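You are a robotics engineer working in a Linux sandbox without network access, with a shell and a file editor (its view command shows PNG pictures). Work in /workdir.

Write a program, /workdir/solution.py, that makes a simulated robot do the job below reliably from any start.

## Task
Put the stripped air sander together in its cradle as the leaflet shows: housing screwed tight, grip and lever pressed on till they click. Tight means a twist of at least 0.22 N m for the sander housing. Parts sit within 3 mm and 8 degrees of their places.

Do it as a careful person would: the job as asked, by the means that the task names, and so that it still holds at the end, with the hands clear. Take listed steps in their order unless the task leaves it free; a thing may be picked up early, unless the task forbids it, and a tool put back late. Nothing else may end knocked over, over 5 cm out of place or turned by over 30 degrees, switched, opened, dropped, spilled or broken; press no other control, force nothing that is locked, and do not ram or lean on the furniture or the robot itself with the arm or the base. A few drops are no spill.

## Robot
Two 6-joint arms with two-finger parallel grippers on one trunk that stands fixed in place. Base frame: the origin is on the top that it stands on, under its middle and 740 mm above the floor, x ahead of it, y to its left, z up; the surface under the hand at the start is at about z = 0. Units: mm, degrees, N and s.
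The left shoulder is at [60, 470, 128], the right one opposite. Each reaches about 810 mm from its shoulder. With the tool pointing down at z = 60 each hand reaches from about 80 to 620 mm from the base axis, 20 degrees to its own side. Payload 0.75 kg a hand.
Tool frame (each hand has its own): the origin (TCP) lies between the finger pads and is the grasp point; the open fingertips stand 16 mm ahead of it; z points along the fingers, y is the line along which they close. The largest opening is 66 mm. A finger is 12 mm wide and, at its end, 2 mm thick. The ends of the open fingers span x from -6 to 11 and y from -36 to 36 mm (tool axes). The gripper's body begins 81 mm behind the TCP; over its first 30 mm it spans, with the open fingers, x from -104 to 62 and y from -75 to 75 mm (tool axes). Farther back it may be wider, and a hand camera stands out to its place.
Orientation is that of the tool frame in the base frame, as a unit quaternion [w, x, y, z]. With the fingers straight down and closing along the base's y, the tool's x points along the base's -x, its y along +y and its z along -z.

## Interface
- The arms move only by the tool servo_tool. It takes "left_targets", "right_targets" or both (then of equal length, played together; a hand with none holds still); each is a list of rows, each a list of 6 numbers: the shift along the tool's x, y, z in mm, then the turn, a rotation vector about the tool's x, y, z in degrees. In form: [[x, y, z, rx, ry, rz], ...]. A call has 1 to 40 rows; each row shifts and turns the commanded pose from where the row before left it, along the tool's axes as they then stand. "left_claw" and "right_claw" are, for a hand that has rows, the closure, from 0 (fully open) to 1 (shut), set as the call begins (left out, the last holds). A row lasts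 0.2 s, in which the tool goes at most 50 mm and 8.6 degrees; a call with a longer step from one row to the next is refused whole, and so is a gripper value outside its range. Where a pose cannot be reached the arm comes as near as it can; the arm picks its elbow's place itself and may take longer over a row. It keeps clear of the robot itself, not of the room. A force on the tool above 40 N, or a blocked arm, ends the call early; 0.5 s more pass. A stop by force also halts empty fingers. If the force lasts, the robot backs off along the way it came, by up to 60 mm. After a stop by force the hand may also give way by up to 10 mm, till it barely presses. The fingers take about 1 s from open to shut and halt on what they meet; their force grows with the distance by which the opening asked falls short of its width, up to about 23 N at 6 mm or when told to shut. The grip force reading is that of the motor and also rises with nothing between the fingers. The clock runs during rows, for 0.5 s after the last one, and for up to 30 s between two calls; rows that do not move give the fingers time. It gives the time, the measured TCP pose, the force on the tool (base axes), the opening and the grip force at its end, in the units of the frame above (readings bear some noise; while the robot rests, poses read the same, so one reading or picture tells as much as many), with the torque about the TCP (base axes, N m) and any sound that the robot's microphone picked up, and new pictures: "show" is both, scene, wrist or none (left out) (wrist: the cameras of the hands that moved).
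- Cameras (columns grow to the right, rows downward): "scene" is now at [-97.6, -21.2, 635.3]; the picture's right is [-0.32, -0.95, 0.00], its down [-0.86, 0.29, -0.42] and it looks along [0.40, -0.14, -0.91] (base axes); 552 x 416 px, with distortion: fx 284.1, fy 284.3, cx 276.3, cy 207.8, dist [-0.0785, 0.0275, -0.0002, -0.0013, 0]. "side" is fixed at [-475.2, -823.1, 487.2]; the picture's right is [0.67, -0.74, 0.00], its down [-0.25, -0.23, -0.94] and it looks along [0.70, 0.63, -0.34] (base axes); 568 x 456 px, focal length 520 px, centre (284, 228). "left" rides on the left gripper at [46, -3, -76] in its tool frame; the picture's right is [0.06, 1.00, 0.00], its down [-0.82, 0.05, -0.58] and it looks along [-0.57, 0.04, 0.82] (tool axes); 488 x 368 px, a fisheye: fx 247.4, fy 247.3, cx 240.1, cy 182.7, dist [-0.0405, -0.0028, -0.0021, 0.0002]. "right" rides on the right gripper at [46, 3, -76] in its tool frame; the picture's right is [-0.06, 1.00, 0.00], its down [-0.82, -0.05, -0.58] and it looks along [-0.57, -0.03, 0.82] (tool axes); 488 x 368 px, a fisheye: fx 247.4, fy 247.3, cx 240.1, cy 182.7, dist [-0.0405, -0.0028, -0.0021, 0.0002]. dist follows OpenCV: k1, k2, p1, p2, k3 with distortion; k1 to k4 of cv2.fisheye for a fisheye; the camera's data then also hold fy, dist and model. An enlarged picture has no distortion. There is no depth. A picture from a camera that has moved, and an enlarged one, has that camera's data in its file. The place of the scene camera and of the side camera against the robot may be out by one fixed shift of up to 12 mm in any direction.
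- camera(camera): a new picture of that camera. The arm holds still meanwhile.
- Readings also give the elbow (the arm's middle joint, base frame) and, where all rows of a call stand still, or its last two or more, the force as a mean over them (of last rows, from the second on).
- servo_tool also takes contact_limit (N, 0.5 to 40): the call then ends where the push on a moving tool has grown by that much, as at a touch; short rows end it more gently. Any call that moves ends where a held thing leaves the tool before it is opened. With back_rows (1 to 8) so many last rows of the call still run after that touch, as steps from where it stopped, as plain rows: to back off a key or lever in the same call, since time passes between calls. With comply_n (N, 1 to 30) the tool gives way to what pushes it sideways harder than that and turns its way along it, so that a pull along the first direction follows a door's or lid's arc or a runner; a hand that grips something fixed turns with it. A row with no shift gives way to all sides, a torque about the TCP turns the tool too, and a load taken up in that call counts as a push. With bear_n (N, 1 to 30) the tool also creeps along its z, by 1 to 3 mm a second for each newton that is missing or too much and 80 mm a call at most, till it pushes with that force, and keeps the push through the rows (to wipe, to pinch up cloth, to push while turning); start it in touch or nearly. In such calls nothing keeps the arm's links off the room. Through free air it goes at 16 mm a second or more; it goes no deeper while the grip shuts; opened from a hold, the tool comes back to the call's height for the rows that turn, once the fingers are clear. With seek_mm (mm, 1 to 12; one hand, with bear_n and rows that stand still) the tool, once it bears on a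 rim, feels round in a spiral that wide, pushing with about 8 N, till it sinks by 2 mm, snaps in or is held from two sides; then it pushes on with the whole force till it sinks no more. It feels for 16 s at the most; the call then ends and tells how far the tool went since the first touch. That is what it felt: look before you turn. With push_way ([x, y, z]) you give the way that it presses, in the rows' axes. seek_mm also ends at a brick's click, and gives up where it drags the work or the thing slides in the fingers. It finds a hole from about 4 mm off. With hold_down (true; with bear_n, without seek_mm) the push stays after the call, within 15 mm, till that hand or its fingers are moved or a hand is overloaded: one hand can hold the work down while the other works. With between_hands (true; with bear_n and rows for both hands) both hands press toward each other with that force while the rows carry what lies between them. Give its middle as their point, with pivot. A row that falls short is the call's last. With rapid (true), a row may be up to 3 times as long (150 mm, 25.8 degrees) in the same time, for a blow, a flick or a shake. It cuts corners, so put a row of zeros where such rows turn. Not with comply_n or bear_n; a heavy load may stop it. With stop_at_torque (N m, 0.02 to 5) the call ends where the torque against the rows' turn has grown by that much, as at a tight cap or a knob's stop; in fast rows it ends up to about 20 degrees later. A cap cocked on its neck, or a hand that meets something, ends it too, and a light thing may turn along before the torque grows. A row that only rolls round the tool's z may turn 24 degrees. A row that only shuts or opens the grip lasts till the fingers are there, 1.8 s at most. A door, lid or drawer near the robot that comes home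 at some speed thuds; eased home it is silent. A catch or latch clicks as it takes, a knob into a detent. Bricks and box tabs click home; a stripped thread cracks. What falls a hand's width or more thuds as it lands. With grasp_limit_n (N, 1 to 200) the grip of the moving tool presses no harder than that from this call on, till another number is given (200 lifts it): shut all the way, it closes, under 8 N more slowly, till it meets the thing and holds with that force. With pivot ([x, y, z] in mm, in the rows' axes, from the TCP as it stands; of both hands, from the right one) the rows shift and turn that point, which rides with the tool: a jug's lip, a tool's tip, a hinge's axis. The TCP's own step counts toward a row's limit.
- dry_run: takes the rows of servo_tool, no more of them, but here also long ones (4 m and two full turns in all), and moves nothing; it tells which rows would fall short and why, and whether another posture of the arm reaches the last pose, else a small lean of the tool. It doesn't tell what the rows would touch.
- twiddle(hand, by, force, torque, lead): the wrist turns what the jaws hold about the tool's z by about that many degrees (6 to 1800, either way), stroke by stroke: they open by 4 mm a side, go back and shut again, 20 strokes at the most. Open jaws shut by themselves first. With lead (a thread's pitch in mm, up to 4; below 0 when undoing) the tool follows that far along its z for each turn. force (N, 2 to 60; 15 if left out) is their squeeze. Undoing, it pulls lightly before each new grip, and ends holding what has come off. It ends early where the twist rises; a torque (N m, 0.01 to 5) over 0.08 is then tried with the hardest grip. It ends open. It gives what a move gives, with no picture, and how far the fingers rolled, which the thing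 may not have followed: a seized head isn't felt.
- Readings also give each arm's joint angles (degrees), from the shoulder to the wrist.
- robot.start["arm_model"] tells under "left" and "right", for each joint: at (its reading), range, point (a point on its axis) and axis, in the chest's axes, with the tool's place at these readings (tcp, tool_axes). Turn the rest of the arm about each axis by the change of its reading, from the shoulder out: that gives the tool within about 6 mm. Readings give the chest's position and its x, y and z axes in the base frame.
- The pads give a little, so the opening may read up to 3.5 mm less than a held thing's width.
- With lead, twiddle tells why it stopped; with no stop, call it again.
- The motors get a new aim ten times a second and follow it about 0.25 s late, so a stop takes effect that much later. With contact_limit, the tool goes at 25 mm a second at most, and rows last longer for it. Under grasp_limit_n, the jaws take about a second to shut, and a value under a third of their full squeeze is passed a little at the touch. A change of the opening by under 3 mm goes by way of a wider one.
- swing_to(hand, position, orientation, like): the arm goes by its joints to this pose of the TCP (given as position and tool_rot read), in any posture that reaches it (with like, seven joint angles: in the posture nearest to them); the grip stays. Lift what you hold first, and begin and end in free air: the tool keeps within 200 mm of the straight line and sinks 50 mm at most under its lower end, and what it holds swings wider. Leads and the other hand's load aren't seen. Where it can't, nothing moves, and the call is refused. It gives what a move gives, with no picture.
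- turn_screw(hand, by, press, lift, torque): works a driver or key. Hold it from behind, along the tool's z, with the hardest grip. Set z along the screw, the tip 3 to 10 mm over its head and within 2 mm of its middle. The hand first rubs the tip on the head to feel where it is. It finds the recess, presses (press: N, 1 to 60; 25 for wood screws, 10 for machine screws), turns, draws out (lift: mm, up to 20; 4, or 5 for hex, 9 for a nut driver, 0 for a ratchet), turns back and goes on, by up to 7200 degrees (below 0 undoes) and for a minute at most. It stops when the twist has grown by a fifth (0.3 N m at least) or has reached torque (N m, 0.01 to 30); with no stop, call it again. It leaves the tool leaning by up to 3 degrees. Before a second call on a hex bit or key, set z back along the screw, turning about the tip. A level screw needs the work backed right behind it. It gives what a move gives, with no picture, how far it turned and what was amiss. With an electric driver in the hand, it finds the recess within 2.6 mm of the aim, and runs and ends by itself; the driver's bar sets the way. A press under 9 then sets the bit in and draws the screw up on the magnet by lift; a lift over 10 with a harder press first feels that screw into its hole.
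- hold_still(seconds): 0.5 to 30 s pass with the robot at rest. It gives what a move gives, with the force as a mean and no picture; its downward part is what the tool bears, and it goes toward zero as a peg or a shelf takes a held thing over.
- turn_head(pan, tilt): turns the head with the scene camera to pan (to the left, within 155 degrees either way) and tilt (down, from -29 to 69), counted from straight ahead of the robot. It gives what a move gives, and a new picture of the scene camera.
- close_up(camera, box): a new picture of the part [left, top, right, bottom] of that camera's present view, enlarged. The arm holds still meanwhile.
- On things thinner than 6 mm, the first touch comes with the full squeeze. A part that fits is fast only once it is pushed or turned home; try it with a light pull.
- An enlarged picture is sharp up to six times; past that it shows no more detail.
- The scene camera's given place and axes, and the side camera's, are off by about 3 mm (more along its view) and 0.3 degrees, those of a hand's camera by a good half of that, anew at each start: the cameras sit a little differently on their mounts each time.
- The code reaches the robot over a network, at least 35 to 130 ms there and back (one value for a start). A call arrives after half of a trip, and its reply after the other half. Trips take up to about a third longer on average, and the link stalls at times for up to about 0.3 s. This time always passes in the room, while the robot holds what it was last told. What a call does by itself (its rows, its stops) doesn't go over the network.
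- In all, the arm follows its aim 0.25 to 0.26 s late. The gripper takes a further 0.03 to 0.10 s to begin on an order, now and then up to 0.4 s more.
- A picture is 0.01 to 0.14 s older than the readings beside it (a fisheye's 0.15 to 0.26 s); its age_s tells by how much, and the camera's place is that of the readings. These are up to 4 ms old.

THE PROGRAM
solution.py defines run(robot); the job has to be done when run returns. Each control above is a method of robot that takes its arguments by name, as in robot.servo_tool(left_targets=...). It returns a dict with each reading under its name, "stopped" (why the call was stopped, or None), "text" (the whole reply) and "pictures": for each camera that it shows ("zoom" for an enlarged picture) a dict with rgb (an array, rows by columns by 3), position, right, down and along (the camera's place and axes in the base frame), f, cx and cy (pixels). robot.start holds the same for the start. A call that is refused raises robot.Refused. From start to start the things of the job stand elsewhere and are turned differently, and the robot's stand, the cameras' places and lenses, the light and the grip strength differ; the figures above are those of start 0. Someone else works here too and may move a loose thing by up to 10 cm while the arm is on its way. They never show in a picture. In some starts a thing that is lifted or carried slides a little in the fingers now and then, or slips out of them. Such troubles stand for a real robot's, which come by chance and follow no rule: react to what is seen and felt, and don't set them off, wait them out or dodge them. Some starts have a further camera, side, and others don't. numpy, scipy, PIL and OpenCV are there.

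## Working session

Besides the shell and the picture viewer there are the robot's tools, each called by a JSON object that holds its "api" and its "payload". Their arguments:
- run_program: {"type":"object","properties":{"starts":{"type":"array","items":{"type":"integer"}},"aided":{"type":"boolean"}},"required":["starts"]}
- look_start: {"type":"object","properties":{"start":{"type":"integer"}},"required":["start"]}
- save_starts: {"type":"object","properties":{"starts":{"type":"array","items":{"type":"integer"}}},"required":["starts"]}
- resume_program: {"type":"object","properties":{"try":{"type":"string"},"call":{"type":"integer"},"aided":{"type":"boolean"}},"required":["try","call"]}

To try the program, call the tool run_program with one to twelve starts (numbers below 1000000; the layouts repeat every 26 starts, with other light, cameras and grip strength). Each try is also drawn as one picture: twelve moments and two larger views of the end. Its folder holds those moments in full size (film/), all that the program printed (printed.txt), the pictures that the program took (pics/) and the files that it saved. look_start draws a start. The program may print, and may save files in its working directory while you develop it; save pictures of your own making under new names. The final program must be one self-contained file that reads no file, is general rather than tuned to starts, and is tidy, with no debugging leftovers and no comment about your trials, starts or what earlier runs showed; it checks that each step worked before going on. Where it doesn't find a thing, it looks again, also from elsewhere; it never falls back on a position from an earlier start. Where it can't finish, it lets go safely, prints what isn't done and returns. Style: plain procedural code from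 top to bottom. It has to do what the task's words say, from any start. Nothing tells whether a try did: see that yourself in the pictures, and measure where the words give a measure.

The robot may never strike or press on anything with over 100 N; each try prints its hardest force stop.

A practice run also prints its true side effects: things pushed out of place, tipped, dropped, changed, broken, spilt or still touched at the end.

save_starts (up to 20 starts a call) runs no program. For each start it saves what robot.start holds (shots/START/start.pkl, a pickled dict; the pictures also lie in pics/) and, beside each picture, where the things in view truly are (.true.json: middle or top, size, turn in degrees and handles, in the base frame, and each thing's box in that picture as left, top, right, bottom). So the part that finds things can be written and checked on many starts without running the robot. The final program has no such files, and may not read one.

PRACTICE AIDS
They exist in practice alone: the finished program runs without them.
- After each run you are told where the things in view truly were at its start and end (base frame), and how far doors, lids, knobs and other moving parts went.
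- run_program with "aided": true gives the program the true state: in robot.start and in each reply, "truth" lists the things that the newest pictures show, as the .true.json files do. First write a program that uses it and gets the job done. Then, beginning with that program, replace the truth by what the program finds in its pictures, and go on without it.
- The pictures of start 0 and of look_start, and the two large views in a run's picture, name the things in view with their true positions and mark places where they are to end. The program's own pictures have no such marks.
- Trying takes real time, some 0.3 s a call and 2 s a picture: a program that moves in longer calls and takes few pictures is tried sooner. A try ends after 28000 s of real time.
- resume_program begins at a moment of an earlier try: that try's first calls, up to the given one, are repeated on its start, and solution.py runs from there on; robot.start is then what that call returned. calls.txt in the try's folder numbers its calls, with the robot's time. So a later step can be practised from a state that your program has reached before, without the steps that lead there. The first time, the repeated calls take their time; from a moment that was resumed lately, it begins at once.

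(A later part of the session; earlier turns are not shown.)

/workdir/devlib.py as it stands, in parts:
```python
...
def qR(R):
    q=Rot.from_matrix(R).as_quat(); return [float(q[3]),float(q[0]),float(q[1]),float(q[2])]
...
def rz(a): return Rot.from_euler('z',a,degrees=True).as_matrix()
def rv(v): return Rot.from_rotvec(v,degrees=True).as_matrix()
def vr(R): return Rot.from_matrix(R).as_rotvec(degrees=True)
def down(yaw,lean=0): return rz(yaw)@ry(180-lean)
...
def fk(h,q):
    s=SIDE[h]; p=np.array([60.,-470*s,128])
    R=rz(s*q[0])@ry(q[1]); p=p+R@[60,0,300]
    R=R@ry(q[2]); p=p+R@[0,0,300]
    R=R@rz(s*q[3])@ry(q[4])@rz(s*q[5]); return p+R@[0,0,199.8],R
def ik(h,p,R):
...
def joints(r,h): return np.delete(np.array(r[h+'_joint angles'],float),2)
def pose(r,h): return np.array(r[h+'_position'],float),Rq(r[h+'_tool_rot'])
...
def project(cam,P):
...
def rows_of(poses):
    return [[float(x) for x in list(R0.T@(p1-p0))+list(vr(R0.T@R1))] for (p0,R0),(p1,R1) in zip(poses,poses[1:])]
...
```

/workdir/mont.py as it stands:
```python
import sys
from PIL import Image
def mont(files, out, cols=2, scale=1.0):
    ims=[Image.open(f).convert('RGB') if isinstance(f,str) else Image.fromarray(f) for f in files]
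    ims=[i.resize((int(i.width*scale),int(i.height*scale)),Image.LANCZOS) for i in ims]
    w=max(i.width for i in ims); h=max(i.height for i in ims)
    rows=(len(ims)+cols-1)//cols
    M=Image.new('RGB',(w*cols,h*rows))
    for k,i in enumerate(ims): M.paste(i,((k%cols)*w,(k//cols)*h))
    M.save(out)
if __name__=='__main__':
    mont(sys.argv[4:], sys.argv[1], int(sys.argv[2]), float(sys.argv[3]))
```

View /workdir/tmp/a.png

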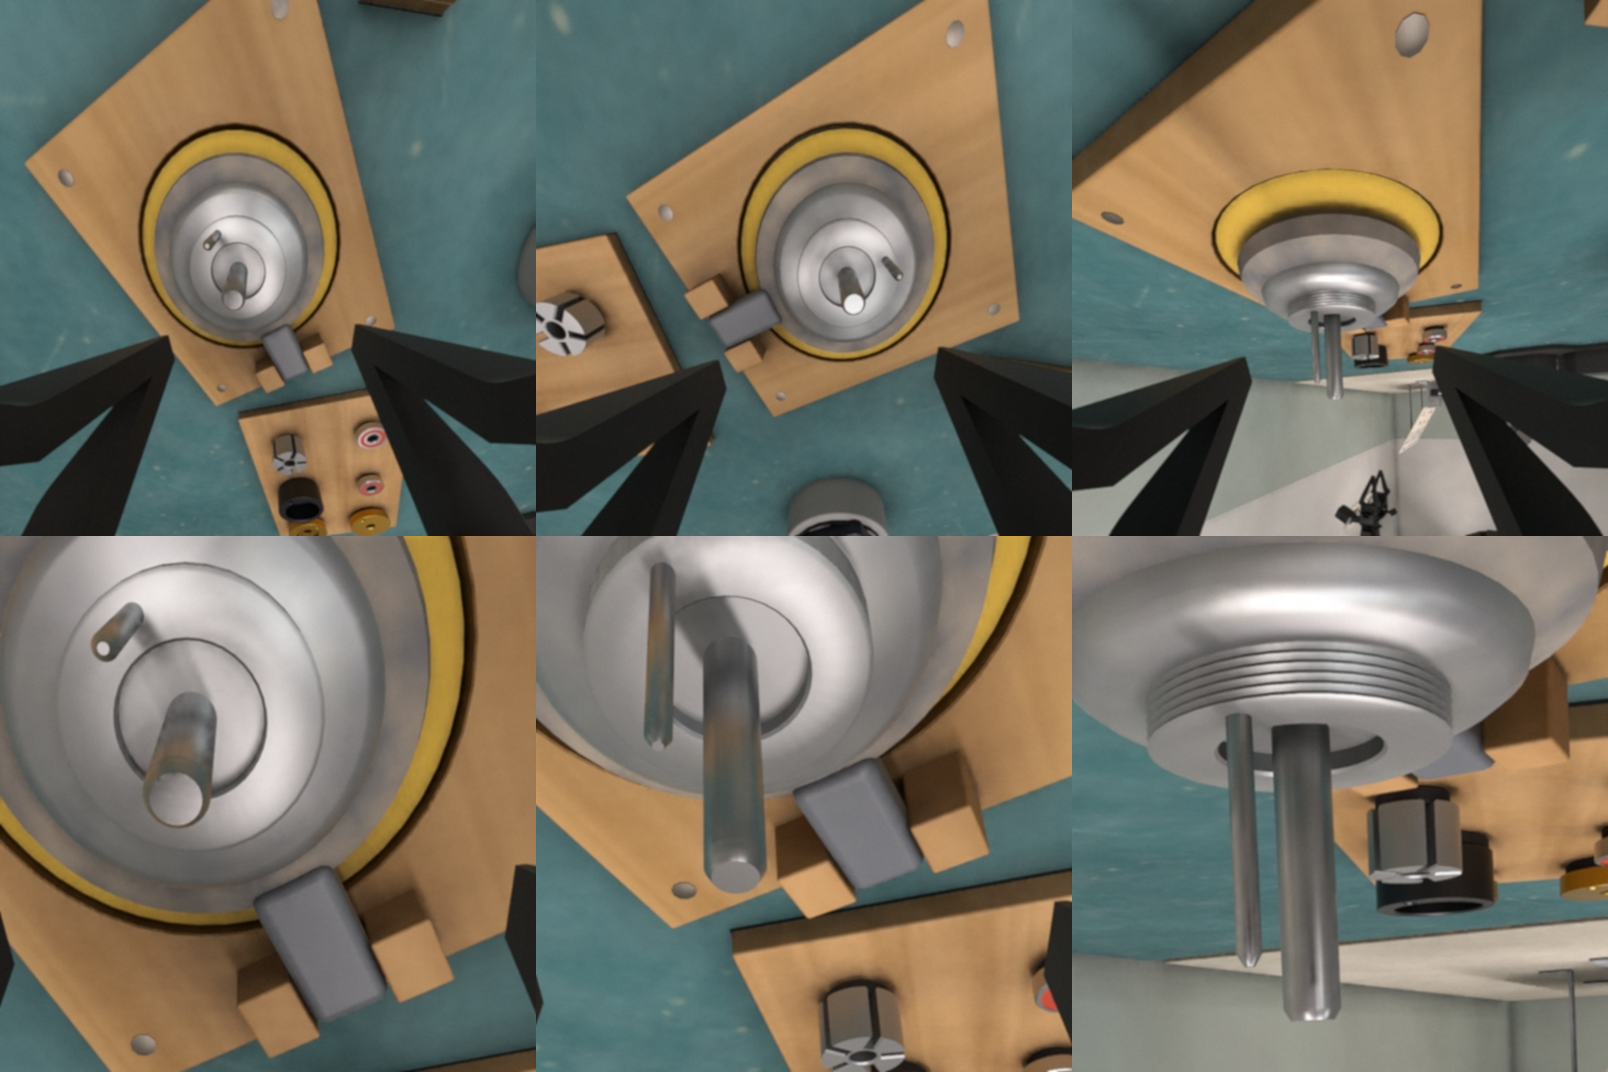

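View /workdir/tmp/b.png

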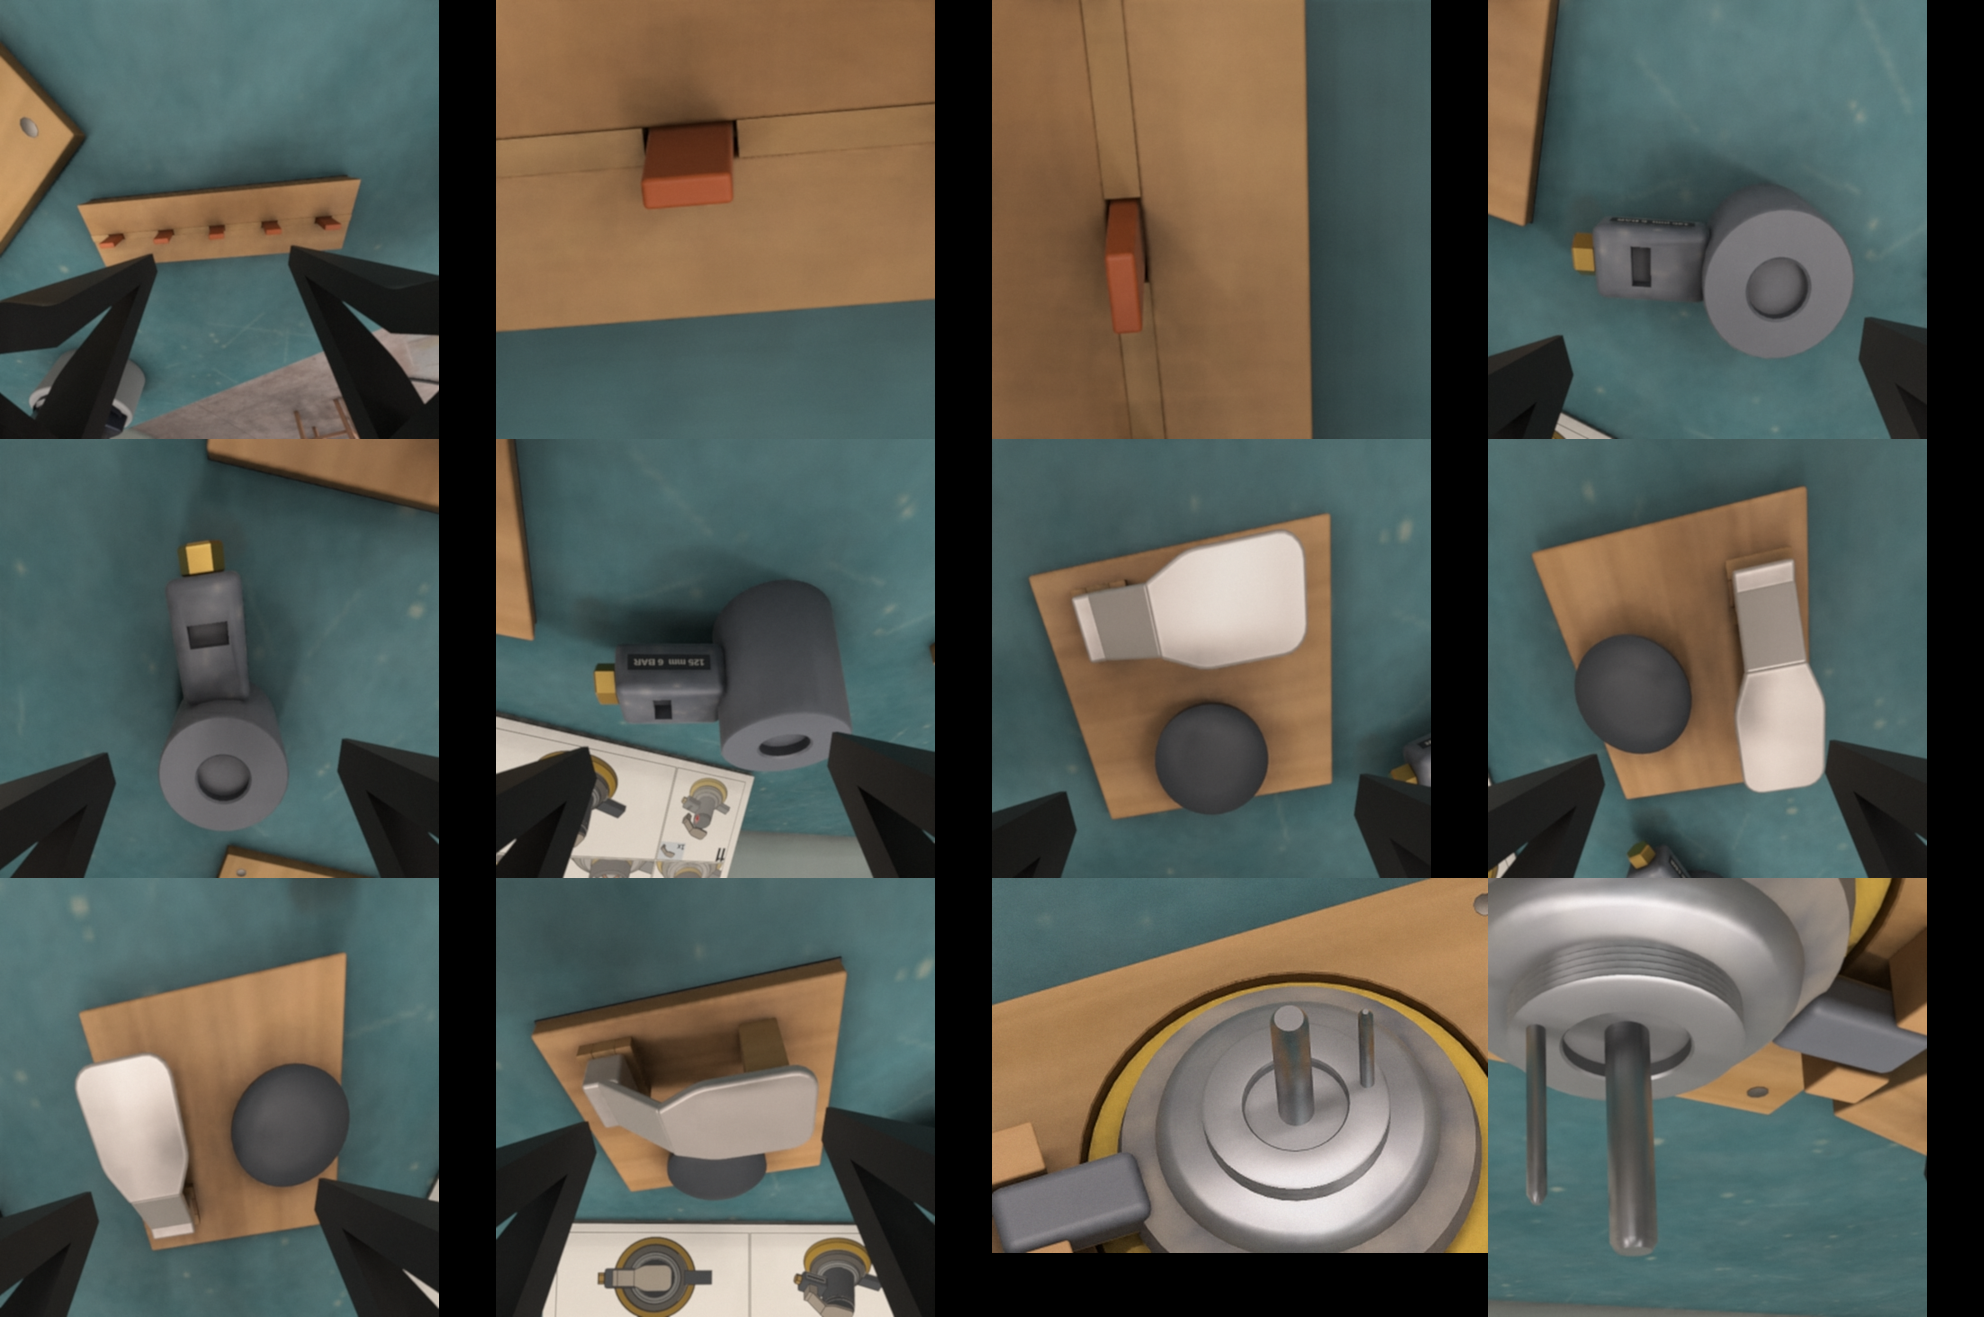

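```bash
cd /workdir
cat > t3.py <<'EOF'
from devlib import *
import json
def unproject(cam,uv,z):
    uv=np.asarray(uv,float); d=cam['along']+np.outer((uv[:,0]-cam['cx'])/cam['f'],cam['right'])+np.outer((uv[:,1]-cam['cy'])/cam['f'],cam['down'])
    return cam['position']+d*((z-cam['position'][2])/d[:,2])[:,None]
def load(run,n):
    c=json.load(open(f'runs/{run}/pics/{n}.json')); c={k:(np.array(v) if isinstance(v,list) else v) for k,v in c.items()}
    c['rgb']=np.array(Image.open(f'runs/{run}/pics/{n}.png').convert('RGB')); return c
if __name__=='__main__':
    c=load('001_start0','002_zoom')
    px=(np.array([[749,157],[1214,23],[1365,372],[860,535],[795,177],[1193,61],[1313,348],[889,482]])-[717,0])/1.3
    print(unproject(c,px,12))
    print('ring',unproject(c,(np.array([[884,265],[1215,262],[1048,120],[1050,416]])-[717,0])/1.3,10))
    print('shaft',unproject(c,(np.array([[1040,150]])-[717,0])/1.3,94), unproject(c,(np.array([[1099,145]])-[717,0])/1.3,85))
    c=load('001_start0','001_zoom')
    print(unproject(c,np.array([[133,153],[679,118],[670,465],[68,504]])/1.3,12))
    print(unproject(c,np.array([[366,380],[567,367]])/1.3,26))
EOF
python3 t3.py
```

```text
[[ 288.89   -6.62   12.  ]
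 [ 289.14 -191.7    12.  ]
 [ 133.24 -192.01   12.  ]
 [ 132.22   -6.22   12.  ]
 [ 275.05  -20.74   12.  ]
 [ 275.4  -178.15   12.  ]
 [ 147.89 -177.93   12.  ]
 [ 147.56  -20.85   12.  ]]
ring [[ 230.09  -42.16   10.  ]
 [ 192.39 -157.03   10.  ]
 [ 269.42 -117.75   10.  ]
 [ 153.92  -81.26   10.  ]]
shaft [[210.15 -98.83  94.  ]] [[ 210.81 -119.21   85.  ]]
[[338.8  243.92  12.  ]
 [280.03  17.36  12.  ]
 [128.63  56.97  12.  ]
 [188.78 283.09  12.  ]]
[[196.04 160.81  26.  ]
 [175.91  84.6   26.  ]]
```

```bash
cd /workdir; cat > ba.py <<'EOF'
"""dev tool: joint fit of model dimensions and camera poses"""
from devlib import *
from scipy.optimize import least_squares
def T_(R=np.eye(3),p=(0,0,0)):
    T=np.eye(4); T[:3,:3]=R; T[:3,3]=p; return T
def camT(c): 
    R=np.stack([c['right'],c['down'],c['along']],1); U,_,V=np.linalg.svd(R); return T_(U@V,c['position'])
def proj(c,T,P):
    d=(P-T[:3,3])@T[:3,:3]
    return project(dict(c,position=np.zeros(3),right=np.array([1.,0,0]),down=np.array([0,1.,0]),along=np.array([0,0,1.])),d)
def circ(r,z,c=(0,0),n=72):
    a=np.linspace(0,2*np.pi,n,endpoint=False); return np.stack([c[0]+r*np.cos(a),c[1]+r*np.sin(a),0*a+z],1),np.stack([-np.sin(a),np.cos(a),0*a],1)
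def poly(pts,n=20,closed=True):
    pts=np.array(pts,float); P=[];Tn=[]
    for a,b in zip(pts,np.roll(pts,-1,0) if closed else pts[1:]):
        t=np.linspace(.08,.92,n)[:,None]; P.append(a+(b-a)*t); Tn.append(np.tile((b-a)/np.linalg.norm(b-a),(n,1)))
    return np.vstack(P),np.vstack(Tn)
def rect(x0,x1,y0,y1,z,n=20): return poly([[x0,y0,z],[x1,y0,z],[x1,y1,z],[x0,y1,z]],n)
def draw(c,T,model,scale=2,extra=None):
    im=cv2.resize(c['rgb'],None,fx=scale,fy=scale,interpolation=cv2.INTER_CUBIC)
    for e in model:
        P=e[0]; ok=((P-T[:3,3])@T[:3,2])>5
        for u in proj(c,T,P[ok]):
            if np.abs(u).max()<2000: cv2.circle(im,tuple(int(x) for x in ((u+.5-OFF)*scale-.5)*16),12,(255,0,255),-1,cv2.LINE_AA,4)
    return im
OFF=0.0
def search(c,T,e,L,sig=1.0):
    """e=(P,tangent,weights rgb or None); returns offset to strongest edge along outward normal"""
    P,Tn,w=e[:3]
    u=proj(c,T,P); t=proj(c,T,P+.05*Tn)-u; t/=np.linalg.norm(t,axis=1)[:,None]; n=np.stack([-t[:,1],t[:,0]],1)
    key=('b',sig)
    if key not in c: c[key]=cv2.GaussianBlur(c['rgb'].astype(np.float32),(0,0),sig)
    s=np.arange(-L-1,L+1.01,.5); prof=0
    for k in (-1.5,0,1.5):
        g=(u[:,None]+s[None,:,None]*n[:,None]+k*t[:,None]-OFF).astype(np.float32)
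        prof=prof+cv2.remap(c[key],g[...,0],g[...,1],cv2.INTER_CUBIC,borderMode=cv2.BORDER_REPLICATE)/3
    d=prof[:,2:]-prof[:,:-2]; s=s[1:-1]
    G=np.linalg.norm(d,axis=2) if w is None else -(d@np.array(w,float))
    Gw=G*np.exp(-.5*(s/L)**2); i=np.clip(Gw.argmax(1),1,len(s)-2); r=np.arange(len(i))
    a,b,cc=G[r,i-1],G[r,i],G[r,i+1]; off=s[i]+.5*np.clip(.5*(a-cc)/np.minimum(a-2*b+cc,-1e-6),-1,1)
    H,W=c['rgb'].shape[:2]
    ok=(b>3)&(i>1)&(i<len(s)-2)&(u[:,0]>3)&(u[:,1]>3)&(u[:,0]<W-4)&(u[:,1]<H-4)&(((P-T[:3,3])@T[:3,2])>5)
    return u+off[:,None]*n,n,ok
def bundle(groups,mk,par,free,ranges,fixpose=(),verbose=True,fs=.5):
    """groups: list of [T, [cams]]"""
    for L in ranges:
        M=mk(par); obs=[]
        for gi,(T,cams) in enumerate(groups):
            for c in cams:
                for ei,e in enumerate(M):
                    u,n,ok=search(c,T,e,L,max(.8,L/8))
                    if len(e)>3: ok&=e[3](e[0],T[:3,3])
                    obs.append((gi,c,ei,u[ok],n[ok],ok))
        mov=[g for g in range(len(groups)) if g not in fixpose]
        def unpack(x):
            p=dict(par); p.update({k:par[k]+x[i] for i,k in enumerate(free)}); Ts=[g[0] for g in groups]
            for j,g in enumerate(mov):
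                y=x[len(free)+6*j:][:6]; Ts[g]=T_(rv(y[3:]),y[:3])@Ts[g]
            return p,Ts
        def res(x):
            p,Ts=unpack(x); M=mk(p)
            return np.concatenate([((proj(c,Ts[gi],M[ei][0][ok])-u)*n).sum(1) for gi,c,ei,u,n,ok in obs]+[x*.02])
        x=np.zeros(len(free)+6*len(mov))
        for it in range(2):
            r0=res(x); J=np.stack([(res(x+1e-3*d)-r0)/1e-3 for d in np.eye(len(x))],1); dx=np.zeros(len(x))
            for k in range(12):
                r=r0+J@dx; w=1/(1+(r/max(fs,L/5))**2)**2 if k else np.ones(len(r)); w[-len(x):]=1
                dx=-np.linalg.solve((J.T*w)@J,(J.T*w)@r0)
            x+=dx
        r=res(x); par,Ts=unpack(x)
        for g,T in zip(groups,Ts): g[0]=T
        if verbose: print('L',L,'n',len(r),'med',np.median(np.abs(r)).round(3),'inl',(np.abs(r)<.7).mean().round(2))
    return par
def groups_of(run,prefix):
    LOG=pickle.load(open(f'runs/{run}/log.pkl','rb')); G={}
    for tag,h,cmd,r in LOG:
        if tag[0] in prefix and tag[1].isdigit():
            c=r['pictures'].get('zoom') or r['pictures'][h]
            G.setdefault(tag[:2],dict(cams=[],r=r,h=h))['cams'].append(c)
    return G
EOF
cat > t4.py <<'EOF'
from ba import *
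from mont import mont
G=groups_of('006_start0','F')
TF=T_(rz(-90),[220,-87,0])
def mk(p): return [rect(-p['a'],p['a'],-p['b'],p['b'],p['h'])+([1,0,0],), circ(p['rp'],p['zp'])+([1,1,-1],)]
par=dict(a=95,b=80,h=12,rp=62.5,zp=10)
ims=[]
for k,g in G.items():
    T=np.linalg.inv(TF)@camT(g['cams'][0])
    ims.append(draw(g['cams'][0],T,mk(par)+[circ(4,94,n=12),circ(25,45)],1))
mont(ims,'tmp/a.png',4)
EOF
python3 t4.py
```

```text
(no output)
```

View /workdir/tmp/a.png

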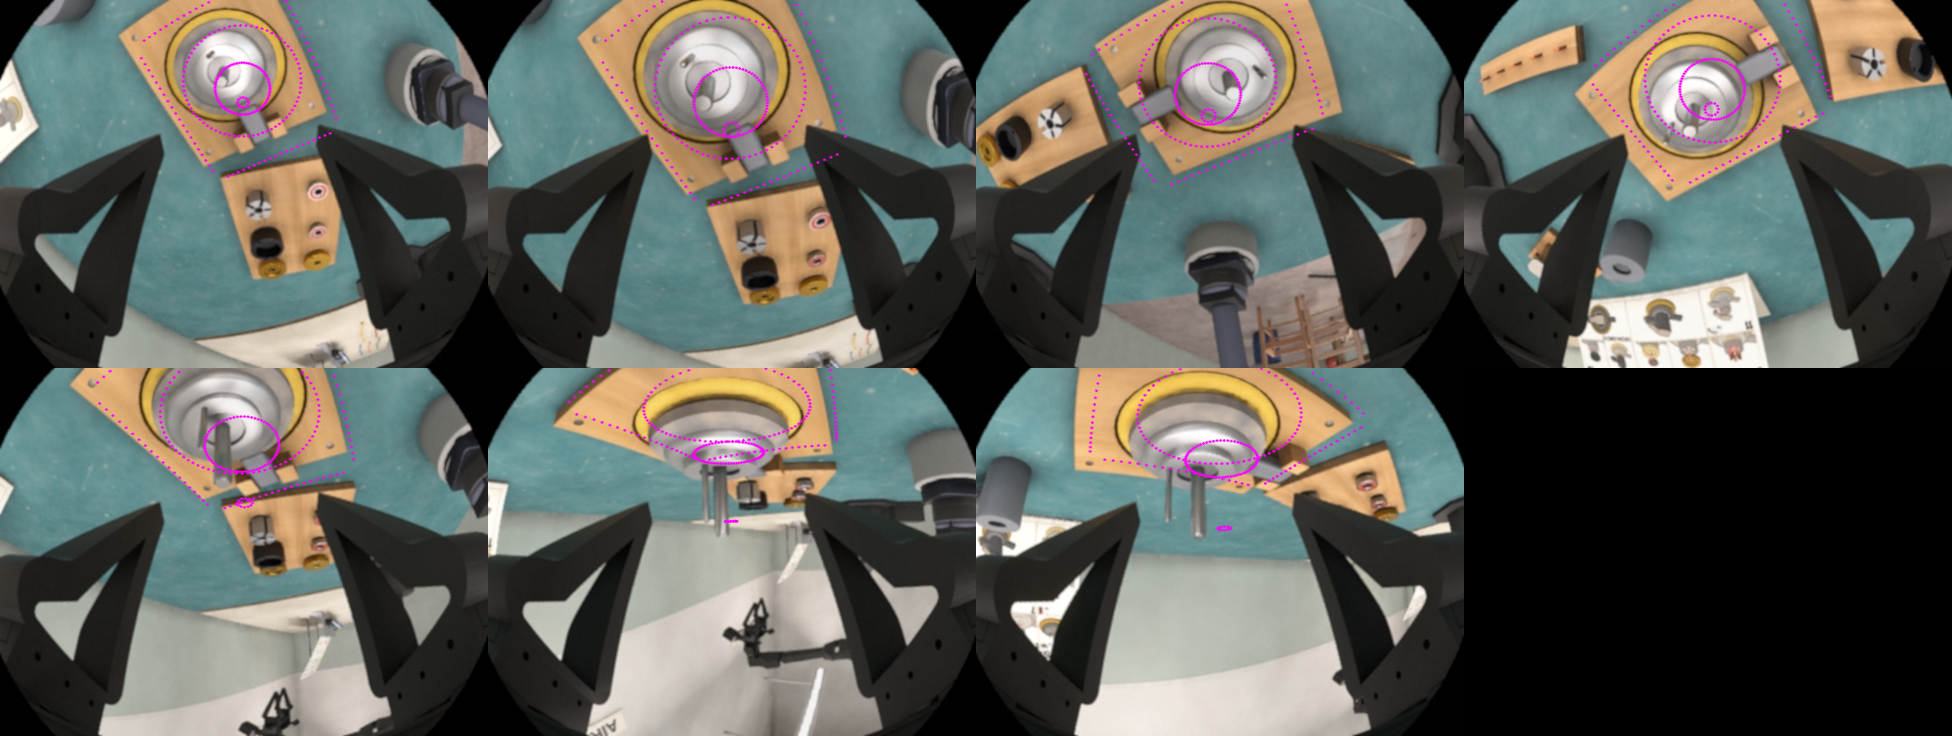

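```bash
cd /workdir; cat > t4.py <<'EOF'
from ba import *
from mont import mont
G=groups_of('006_start0','F')
TF=T_(rz(-90),[220,-87,0])
def mk(p): return [rect(-p['a'],p['a'],-p['b'],p['b'],p['h'],40)+([1,0,-.5],), circ(p['rp'],p['zp'],(p['x'],p['y']),120)+([.5,.5,-.7],)]
par=dict(a=95,b=80,h=12,rp=62.5,zp=10,x=0,y=0)
gs=[[np.linalg.inv(TF)@camT(g['cams'][0]),g['cams'][:1]] for g in G.values()]
bundle(gs,lambda p:mk(p)[:1],par,[],[30,20,10,6])
bundle(gs,mk,par,[],[6,4])
for g,h in zip(gs,G.values()): g[1]=h['cams']
par=bundle(gs,mk,par,['b','rp','zp','x','y'],[8,5,3,3]); print(par)
ims=[]
for (T,cams),g in zip(gs,G.values()):
    ims.append(draw(cams[1],T,mk(par)+[circ(4,94,n=12),circ(26,48),circ(1,85,(20.5,0),6)],1))
    Tr=camT(cams[0]); Tt=TF@T; p,R=pose(g['r'],'right'); E=Tt@np.linalg.inv(Tr)
    print(joints(g['r'],'right'),'dTCP',E[:3,:3]@p+E[:3,3]-p,'dR',vr(E[:3,:3]),'in tool',R.T@vr(E[:3,:3]))
mont(ims,'tmp/a.png',4)
pickle.dump((gs,par),open('tmp/F.pkl','wb'))
EOF
time python3 t4.py
```

```text
L 30 n 903 med 0.421 inl 0.67
L 20 n 894 med 0.273 inl 0.79
L 10 n 872 med 0.137 inl 0.84
L 6 n 853 med 0.095 inl 0.86
L 6 n 1484 med 0.42 inl 0.69
L 4 n 1444 med 0.309 inl 0.69
L 8 n 3551 med 0.217 inl 0.84
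L 5 n 3450 med 0.203 inl 0.88
L 3 n 3351 med 0.19 inl 0.91
L 3 n 3352 med 0.187 inl 0.91
{'a': 95, 'b': np.float64(80.0377077984974), 'h': 12, 'rp': np.float64(61.597366498885364), 'zp': np.float64(10.735918208624666), 'x': np.float64(0.014112855714311697), 'y': np.float64(-0.024420517331011027)}
[67.2 11.4 82.2  0.1 87.8  0.4] dTCP [-5.27 17.4   0.79] dR [ 2.    0.59 -0.18] in tool [-1.34 -1.61  0.14]
[67.2 13.2 91.4  0.1 76.1  0.4] dTCP [-5.35 17.38  0.73] dR [ 1.87  0.52 -0.45] in tool [-1.22 -1.51  0.44]
[ 67.2  13.   87.3   0.   82.1 -92.4] dTCP [-5.64 16.84  0.72] dR [ 1.86  0.52 -0.35] in tool [ 1.56 -1.15  0.3 ]
[67.2 12.7 87.   0.1 82.5 97. ] dTCP [-5.06 16.91  0.7 ] dR [ 1.92  0.42 -0.25] in tool [-1.45  1.33  0.2 ]
[ 67.3  -8.1 122.9  -0.5  36.7   1.2] dTCP [22.53 -3.82  8.91] dR [ 1.98 10.11 -0.84] in tool [-8.44  2.24  5.54]
[  68.6  -18.1  156.6 -173.9   17.2  174. ] dTCP [-5.72  4.65 -6.64] dR [-2.    1.67 -0.93] in tool [0.36 2.51 1.12]
[ 93.2  -4.1 129.8 -57.4  48.4 100.6] dTCP [-8.8  12.23 -2.81] dR [0.22 1.99 0.34] in tool [-1.1   1.61  0.57]
real	0m5.278s
user	0m5.353s
sys	0m0.709s
```

View /workdir/tmp/a.png

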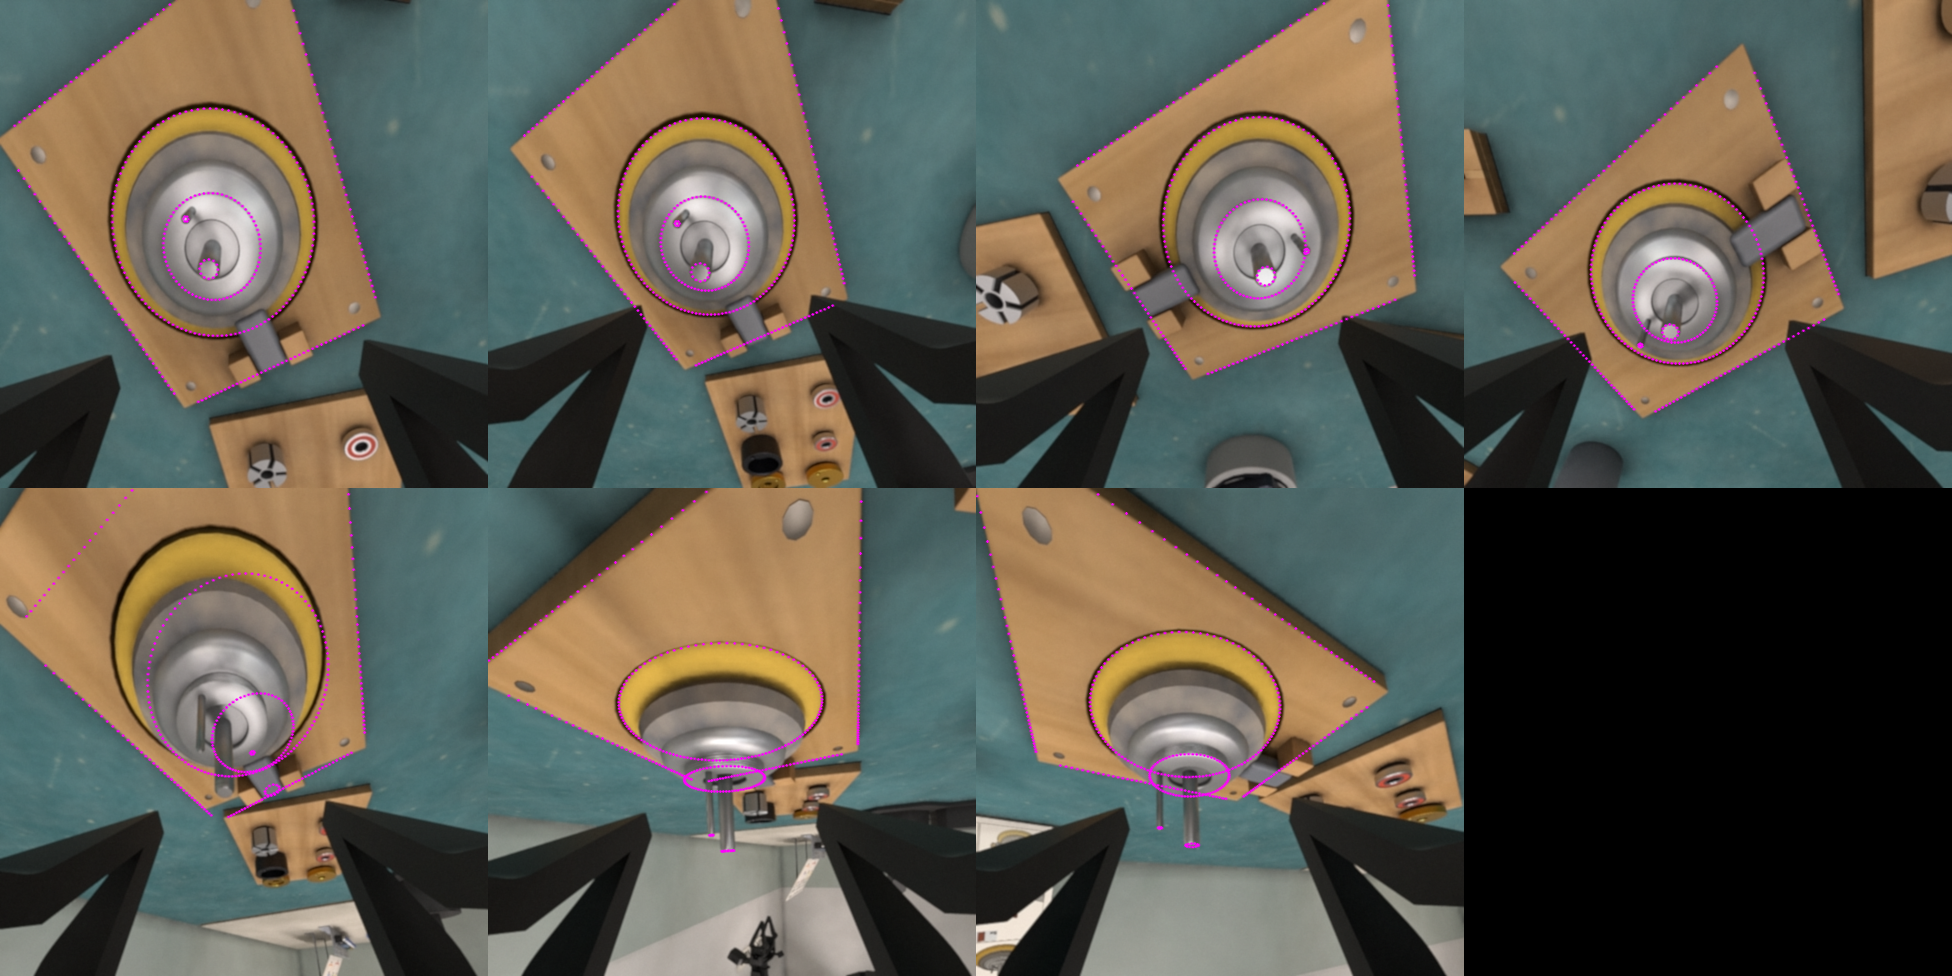

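```bash
cd /workdir; python3 - <<'EOF'
s=open('ba.py').read()
s=s.replace("M=mk(par); obs=[]","obs=[]; C0=[g[0][:3,3].copy() for g in groups]")
s=s.replace("for ei,e in enumerate(M):","for ei,e in enumerate(mk(par,C0[gi])):")
s=s.replace("M=mk(p)\n","M=[mk(p,C) for C in C0]\n").replace("M[ei][0][ok]","M[gi][ei][0][ok]")
s=s.replace("ok&=e[3](e[0],T[:3,3])","ok&=e[3]")
s+='''
def sil(r,z0,z1,C,c=(0,0),n=12):
    d=np.array(C[:2])-c; a=np.arctan2(d[1],d[0]); b=np.arccos(min(1,r/np.linalg.norm(d))); P=[];T=[]
    for s in (1,-1):
        z=np.linspace(z0,z1,n); P.append(np.stack([0*z+c[0]+r*np.cos(a+s*b),0*z+c[1]+r*np.sin(a+s*b),z],1)); T.append(np.tile([0,0,s*1.],(n,1)))
    return np.vstack(P),np.vstack(T)
def facing(P,C,c=(0,0),thr=0):
    n=P[:,:2]-c; n=n/np.linalg.norm(n,axis=1)[:,None]; v=C-P; v=v/np.linalg.norm(v,axis=1)[:,None]
    return (n*v[:,:2]).sum(1)
'''
open('ba.py','w').write(s)
EOF
cat > t4.py <<'EOF'
from ba import *
from mont import mont
G=groups_of('006_start0','F')
TF=T_(rz(-90),[220,-100,0])
def mk(p,C): return [rect(-p['a'],p['a'],-p['b'],p['b'],p['h'],40)+([1,0,-.5],), circ(p['rp'],p['zp'],(p['x'],p['y']),120)+([.5,.5,-.7],)]
par=dict(a=95,b=80,h=12,rp=61.6,zp=10.7,x=0,y=0,rb=26,zb=48,rk=14.5,rs=5,zs=94,rt=4,xp=20.5,yp=0,rpin=2,zpin=85,rpt=1,rsk=52,zsk=27)
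gs=[[np.linalg.inv(TF)@camT(g['cams'][0]),g['cams'][:1]] for g in G.values()]
bundle(gs,lambda p,C:mk(p,C)[:1],par,[],[30,20,10,6])
bundle(gs,mk,par,[],[6,4])
for g,h in zip(gs,G.values()): g[1]=h['cams']
par=bundle(gs,mk,par,['rp','zp'],[8,5,3,3]); print(par)
def mk2(p,C):
    return [circ(p['rb'],p['zb'])+(None,),circ(p['rk'],p['zb'],n=48)+(None,),circ(p['rt'],p['zs'],n=24)+(None,),sil(p['rs'],55,90,C)+(None,),
      sil(p['rpin'],55,80,C,(p['xp'],p['yp']))+(None,),circ(p['rpt'],p['zpin'],(p['xp'],p['yp']),12)+(None,)]
g2=[[g[0],g[1][2:]] for g in gs]
par=bundle(g2,mk2,par,['rb','zb','rk','rs','zs','rt','xp','yp','rpin','zpin','rpt'],[8,5,4,3,3],fixpose=range(9)); print({k:round(float(v),2) for k,v in par.items()})
ims=[]
for (T,cams),g in zip(gs,G.values()):
    ims.append(draw(cams[2],T,mk(par,T[:3,3])+mk2(par,T[:3,3]),1))
    Tr=camT(cams[0]); Tt=TF@T; p,R=pose(g['r'],'right'); E=Tt@np.linalg.inv(Tr)
    print(joints(g['r'],'right'),'dTCP',E[:3,:3]@p+E[:3,3]-p,'dR',vr(E[:3,:3]),'in tool',R.T@vr(E[:3,:3]))
mont(ims[1:],'tmp/a.png',3,1.2)
pickle.dump((gs,par),open('tmp/F.pkl','wb'))
EOF
time python3 t4.py
```

```text
L 30 n 891 med 0.428 inl 0.67
L 20 n 895 med 0.277 inl 0.79
L 10 n 870 med 0.126 inl 0.87
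L 6 n 845 med 0.084 inl 0.9
L 6 n 1529 med 0.169 inl 0.91
L 4 n 1489 med 0.153 inl 0.94
L 8 n 3673 med 0.207 inl 0.87
L 5 n 3583 med 0.194 inl 0.9
L 3 n 3501 med 0.178 inl 0.92
L 3 n 3500 med 0.176 inl 0.92
{'a': 95, 'b': 80, 'h': 12, 'rp': np.float64(61.59654412673706), 'zp': np.float64(10.698282984625305), 'x': 0, 'y': 0, 'rb': 26, 'zb': 48, 'rk': 14.5, 'rs': 5, 'zs': 94, 'rt': 4, 'xp': 20.5, 'yp': 0, 'rpin': 2, 'zpin': 85, 'rpt': 1, 'rsk': 52, 'zsk': 27}
L 8 n 1328 med 1.018 inl 0.34
L 5 n 1322 med 0.883 inl 0.4
L 4 n 1320 med 0.856 inl 0.41
L 3 n 1294 med 0.85 inl 0.41
L 3 n 1291 med 0.85 inl 0.42
{'a': 95.0, 'b': 80.0, 'h': 12.0, 'rp': 61.6, 'zp': 10.7, 'x': 0.0, 'y': 0.0, 'rb': 25.75, 'zb': 47.68, 'rk': 14.74, 'rs': 4.96, 'zs': 94.66, 'rt': 3.8, 'xp': 20.51, 'yp': 0.01, 'rpin': 1.99, 'zpin': 86.66, 'rpt': 0.79, 'rsk': 52.0, 'zsk': 27.0}
[67.2 11.4 82.2  0.1 87.8  0.4] dTCP [-5.16  4.47  0.75] dR [ 1.99  0.62 -0.19] in tool [-1.36 -1.58  0.15]
[67.2 13.2 91.4  0.1 76.1  0.4] dTCP [-5.29  4.49  0.68] dR [ 1.83  0.53 -0.45] in tool [-1.22 -1.47  0.43]
[ 67.2  13.   87.3   0.   82.1 -92.4] dTCP [-5.7   3.85  0.65] dR [ 1.85  0.5  -0.35] in tool [ 1.56 -1.13  0.3 ]
[67.2 12.7 87.   0.1 82.5 97. ] dTCP [-4.94  4.01  0.65] dR [ 1.89  0.46 -0.24] in tool [-1.41  1.34  0.2 ]
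[ 67.3  -8.1 122.9  -0.5  36.7   1.2] dTCP [-4.38  2.11  3.23] dR [ 1.85  0.32 -0.69] in tool [-0.58 -1.57  1.1 ]
[  68.6  -18.1  156.6 -173.9   17.2  174. ] dTCP [-5.68 -8.34 -6.68] dR [-1.99  1.67 -0.93] in tool [0.35 2.5  1.12]
[ 93.2  -4.1 129.8 -57.4  48.4 100.6] dTCP [-8.74 -0.8  -2.84] dR [0.23 2.   0.35] in tool [-1.12  1.62  0.57]
real	0m5.484s
user	0m6.638s
sys	0m0.378s
```

View /workdir/tmp/a.png

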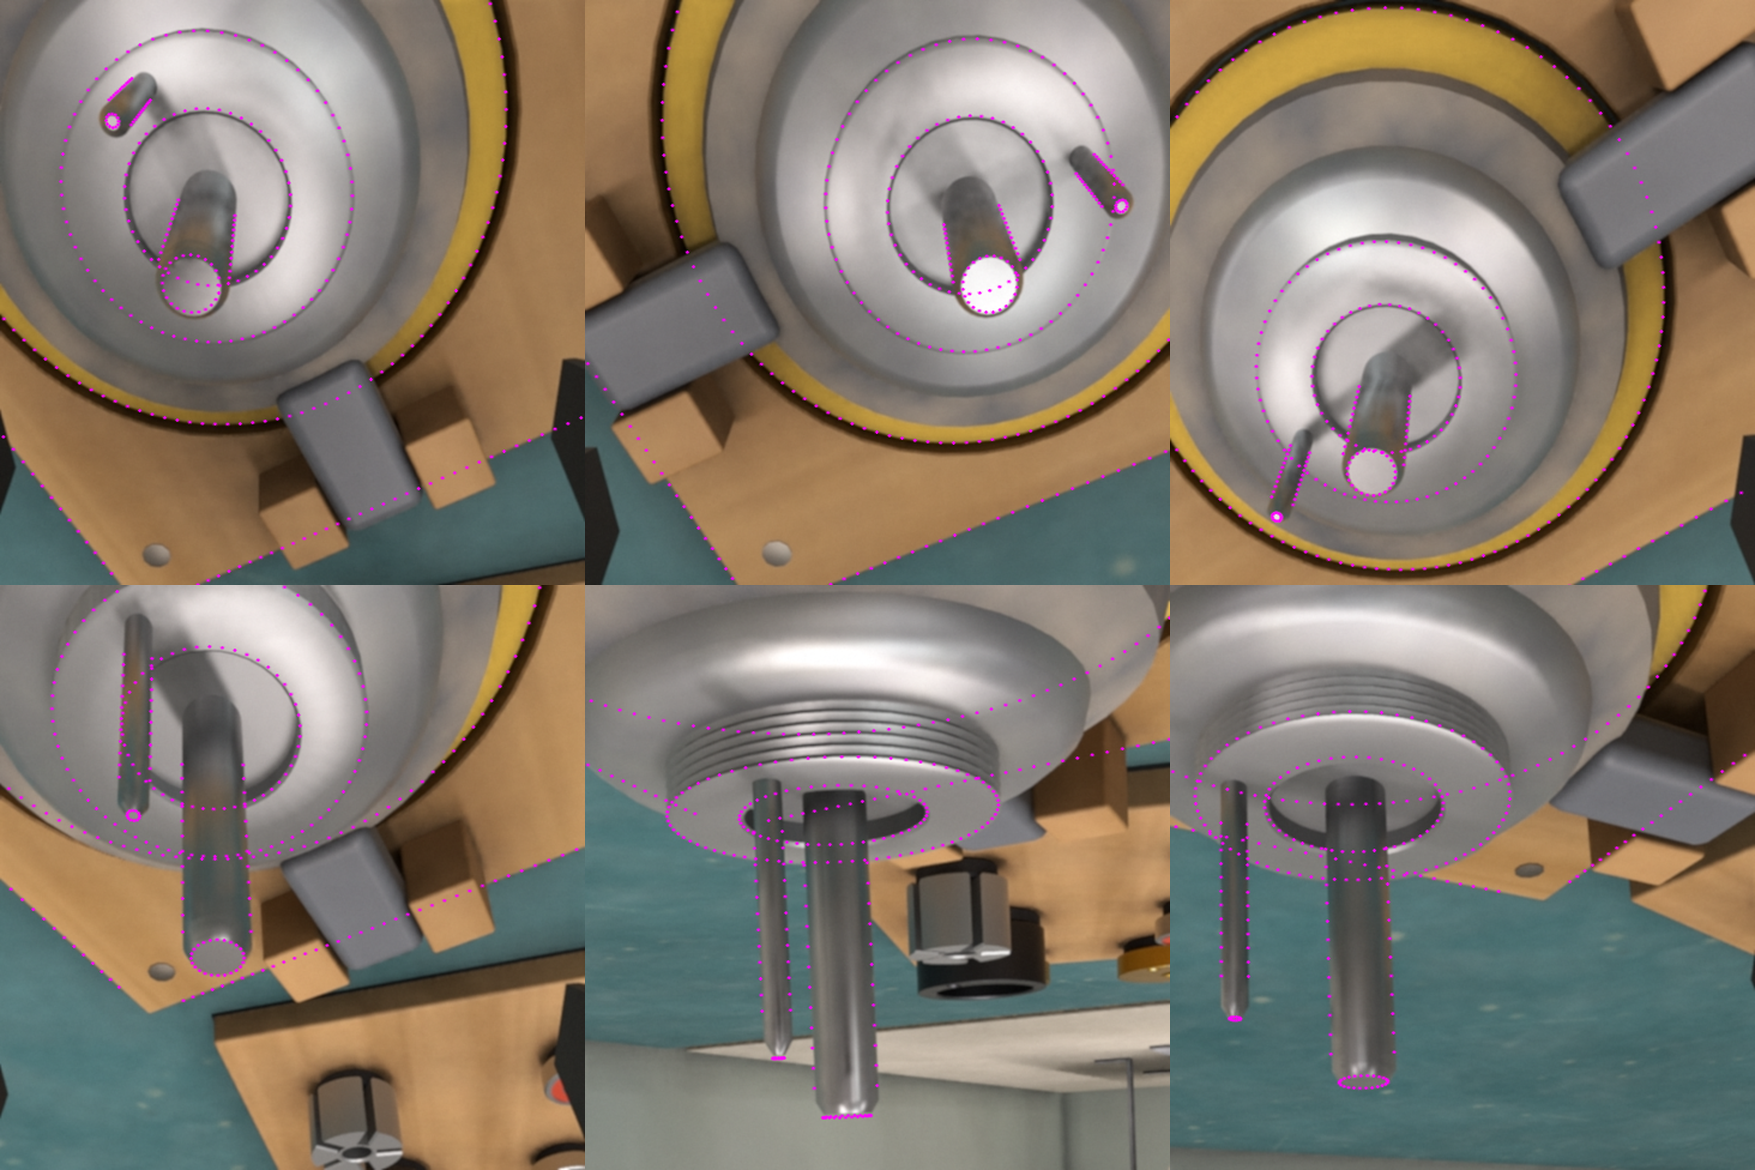

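```bash
cd /workdir
cat > body.py <<'EOF'
def run(robot):
    LOG=[]; cmd={}
    def show(tag,r,h):
        LOG.append((tag,h,cmd[h].copy(),{k:v for k,v in r.items() if k not in('truth',)}))
    def swing(h,p,R):
        cmd[h]=ik(h,np.array(p,float),R)
        r=robot.swing_to(hand=h,position=[float(x) for x in p],orientation=qR(R)); show('swing',r,h); return r
    def goq(h,qs,tag,**kw):
        rows=rows_of([fk(h,q) for q in [cmd[h]]+list(qs)]); cmd[h]=np.array(qs[-1])
        r=robot.servo_tool(**{h+'_targets':rows},**kw); show(tag,r,h); return r
    h='left'
    swing(h,[230,-60,160],down(-72,18)); q0=cmd[h].copy()
    goq(h,[q0-1.5,q0-2.5,q0-2.5],'pre'); goq(h,[q0-1.5,q0-.7,q0],'pre')
    for k in range(1,25): goq(h,[q0+.06*k],'fine+')
    goq(h,[q0+.5,q0-.3,q0-1],'pre')
    for k in range(1,25): goq(h,[q0-1-.06*k],'fine-')
    rng=np.random.default_rng(0)
    A=np.array([.6,1.3,1.0,.6,.6,.6])
    for k in range(16):
        q=q0+rng.uniform(-1,1,6)
        goq(h,[q+A*(1.3-i/16)*(-1)**i for i in range(16)]+[q],'dith1')
    for k in range(16):
        q=q0+rng.uniform(-1,1,6)
        goq(h,[q+A*(1.2-i/30)*(-1)**(i//2) for i in range(30)]+[q],'dith2')
    for k in range(16):
        q=q0+rng.uniform(-2,2,6); s=rng.choice([-1,1],6); a=q-s*3.0; c=cmd[h]
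        goq(h,[c+(a-c)*t for t in (.25,.5,.75,1)]+[a+(q-a)*t for t in np.linspace(0,1,12)],('ramp',s))
    pickle.dump(LOG,open('log.pkl','wb'))
EOF
cat devlib.py body.py > solution.py
```

```text
(no output)
```

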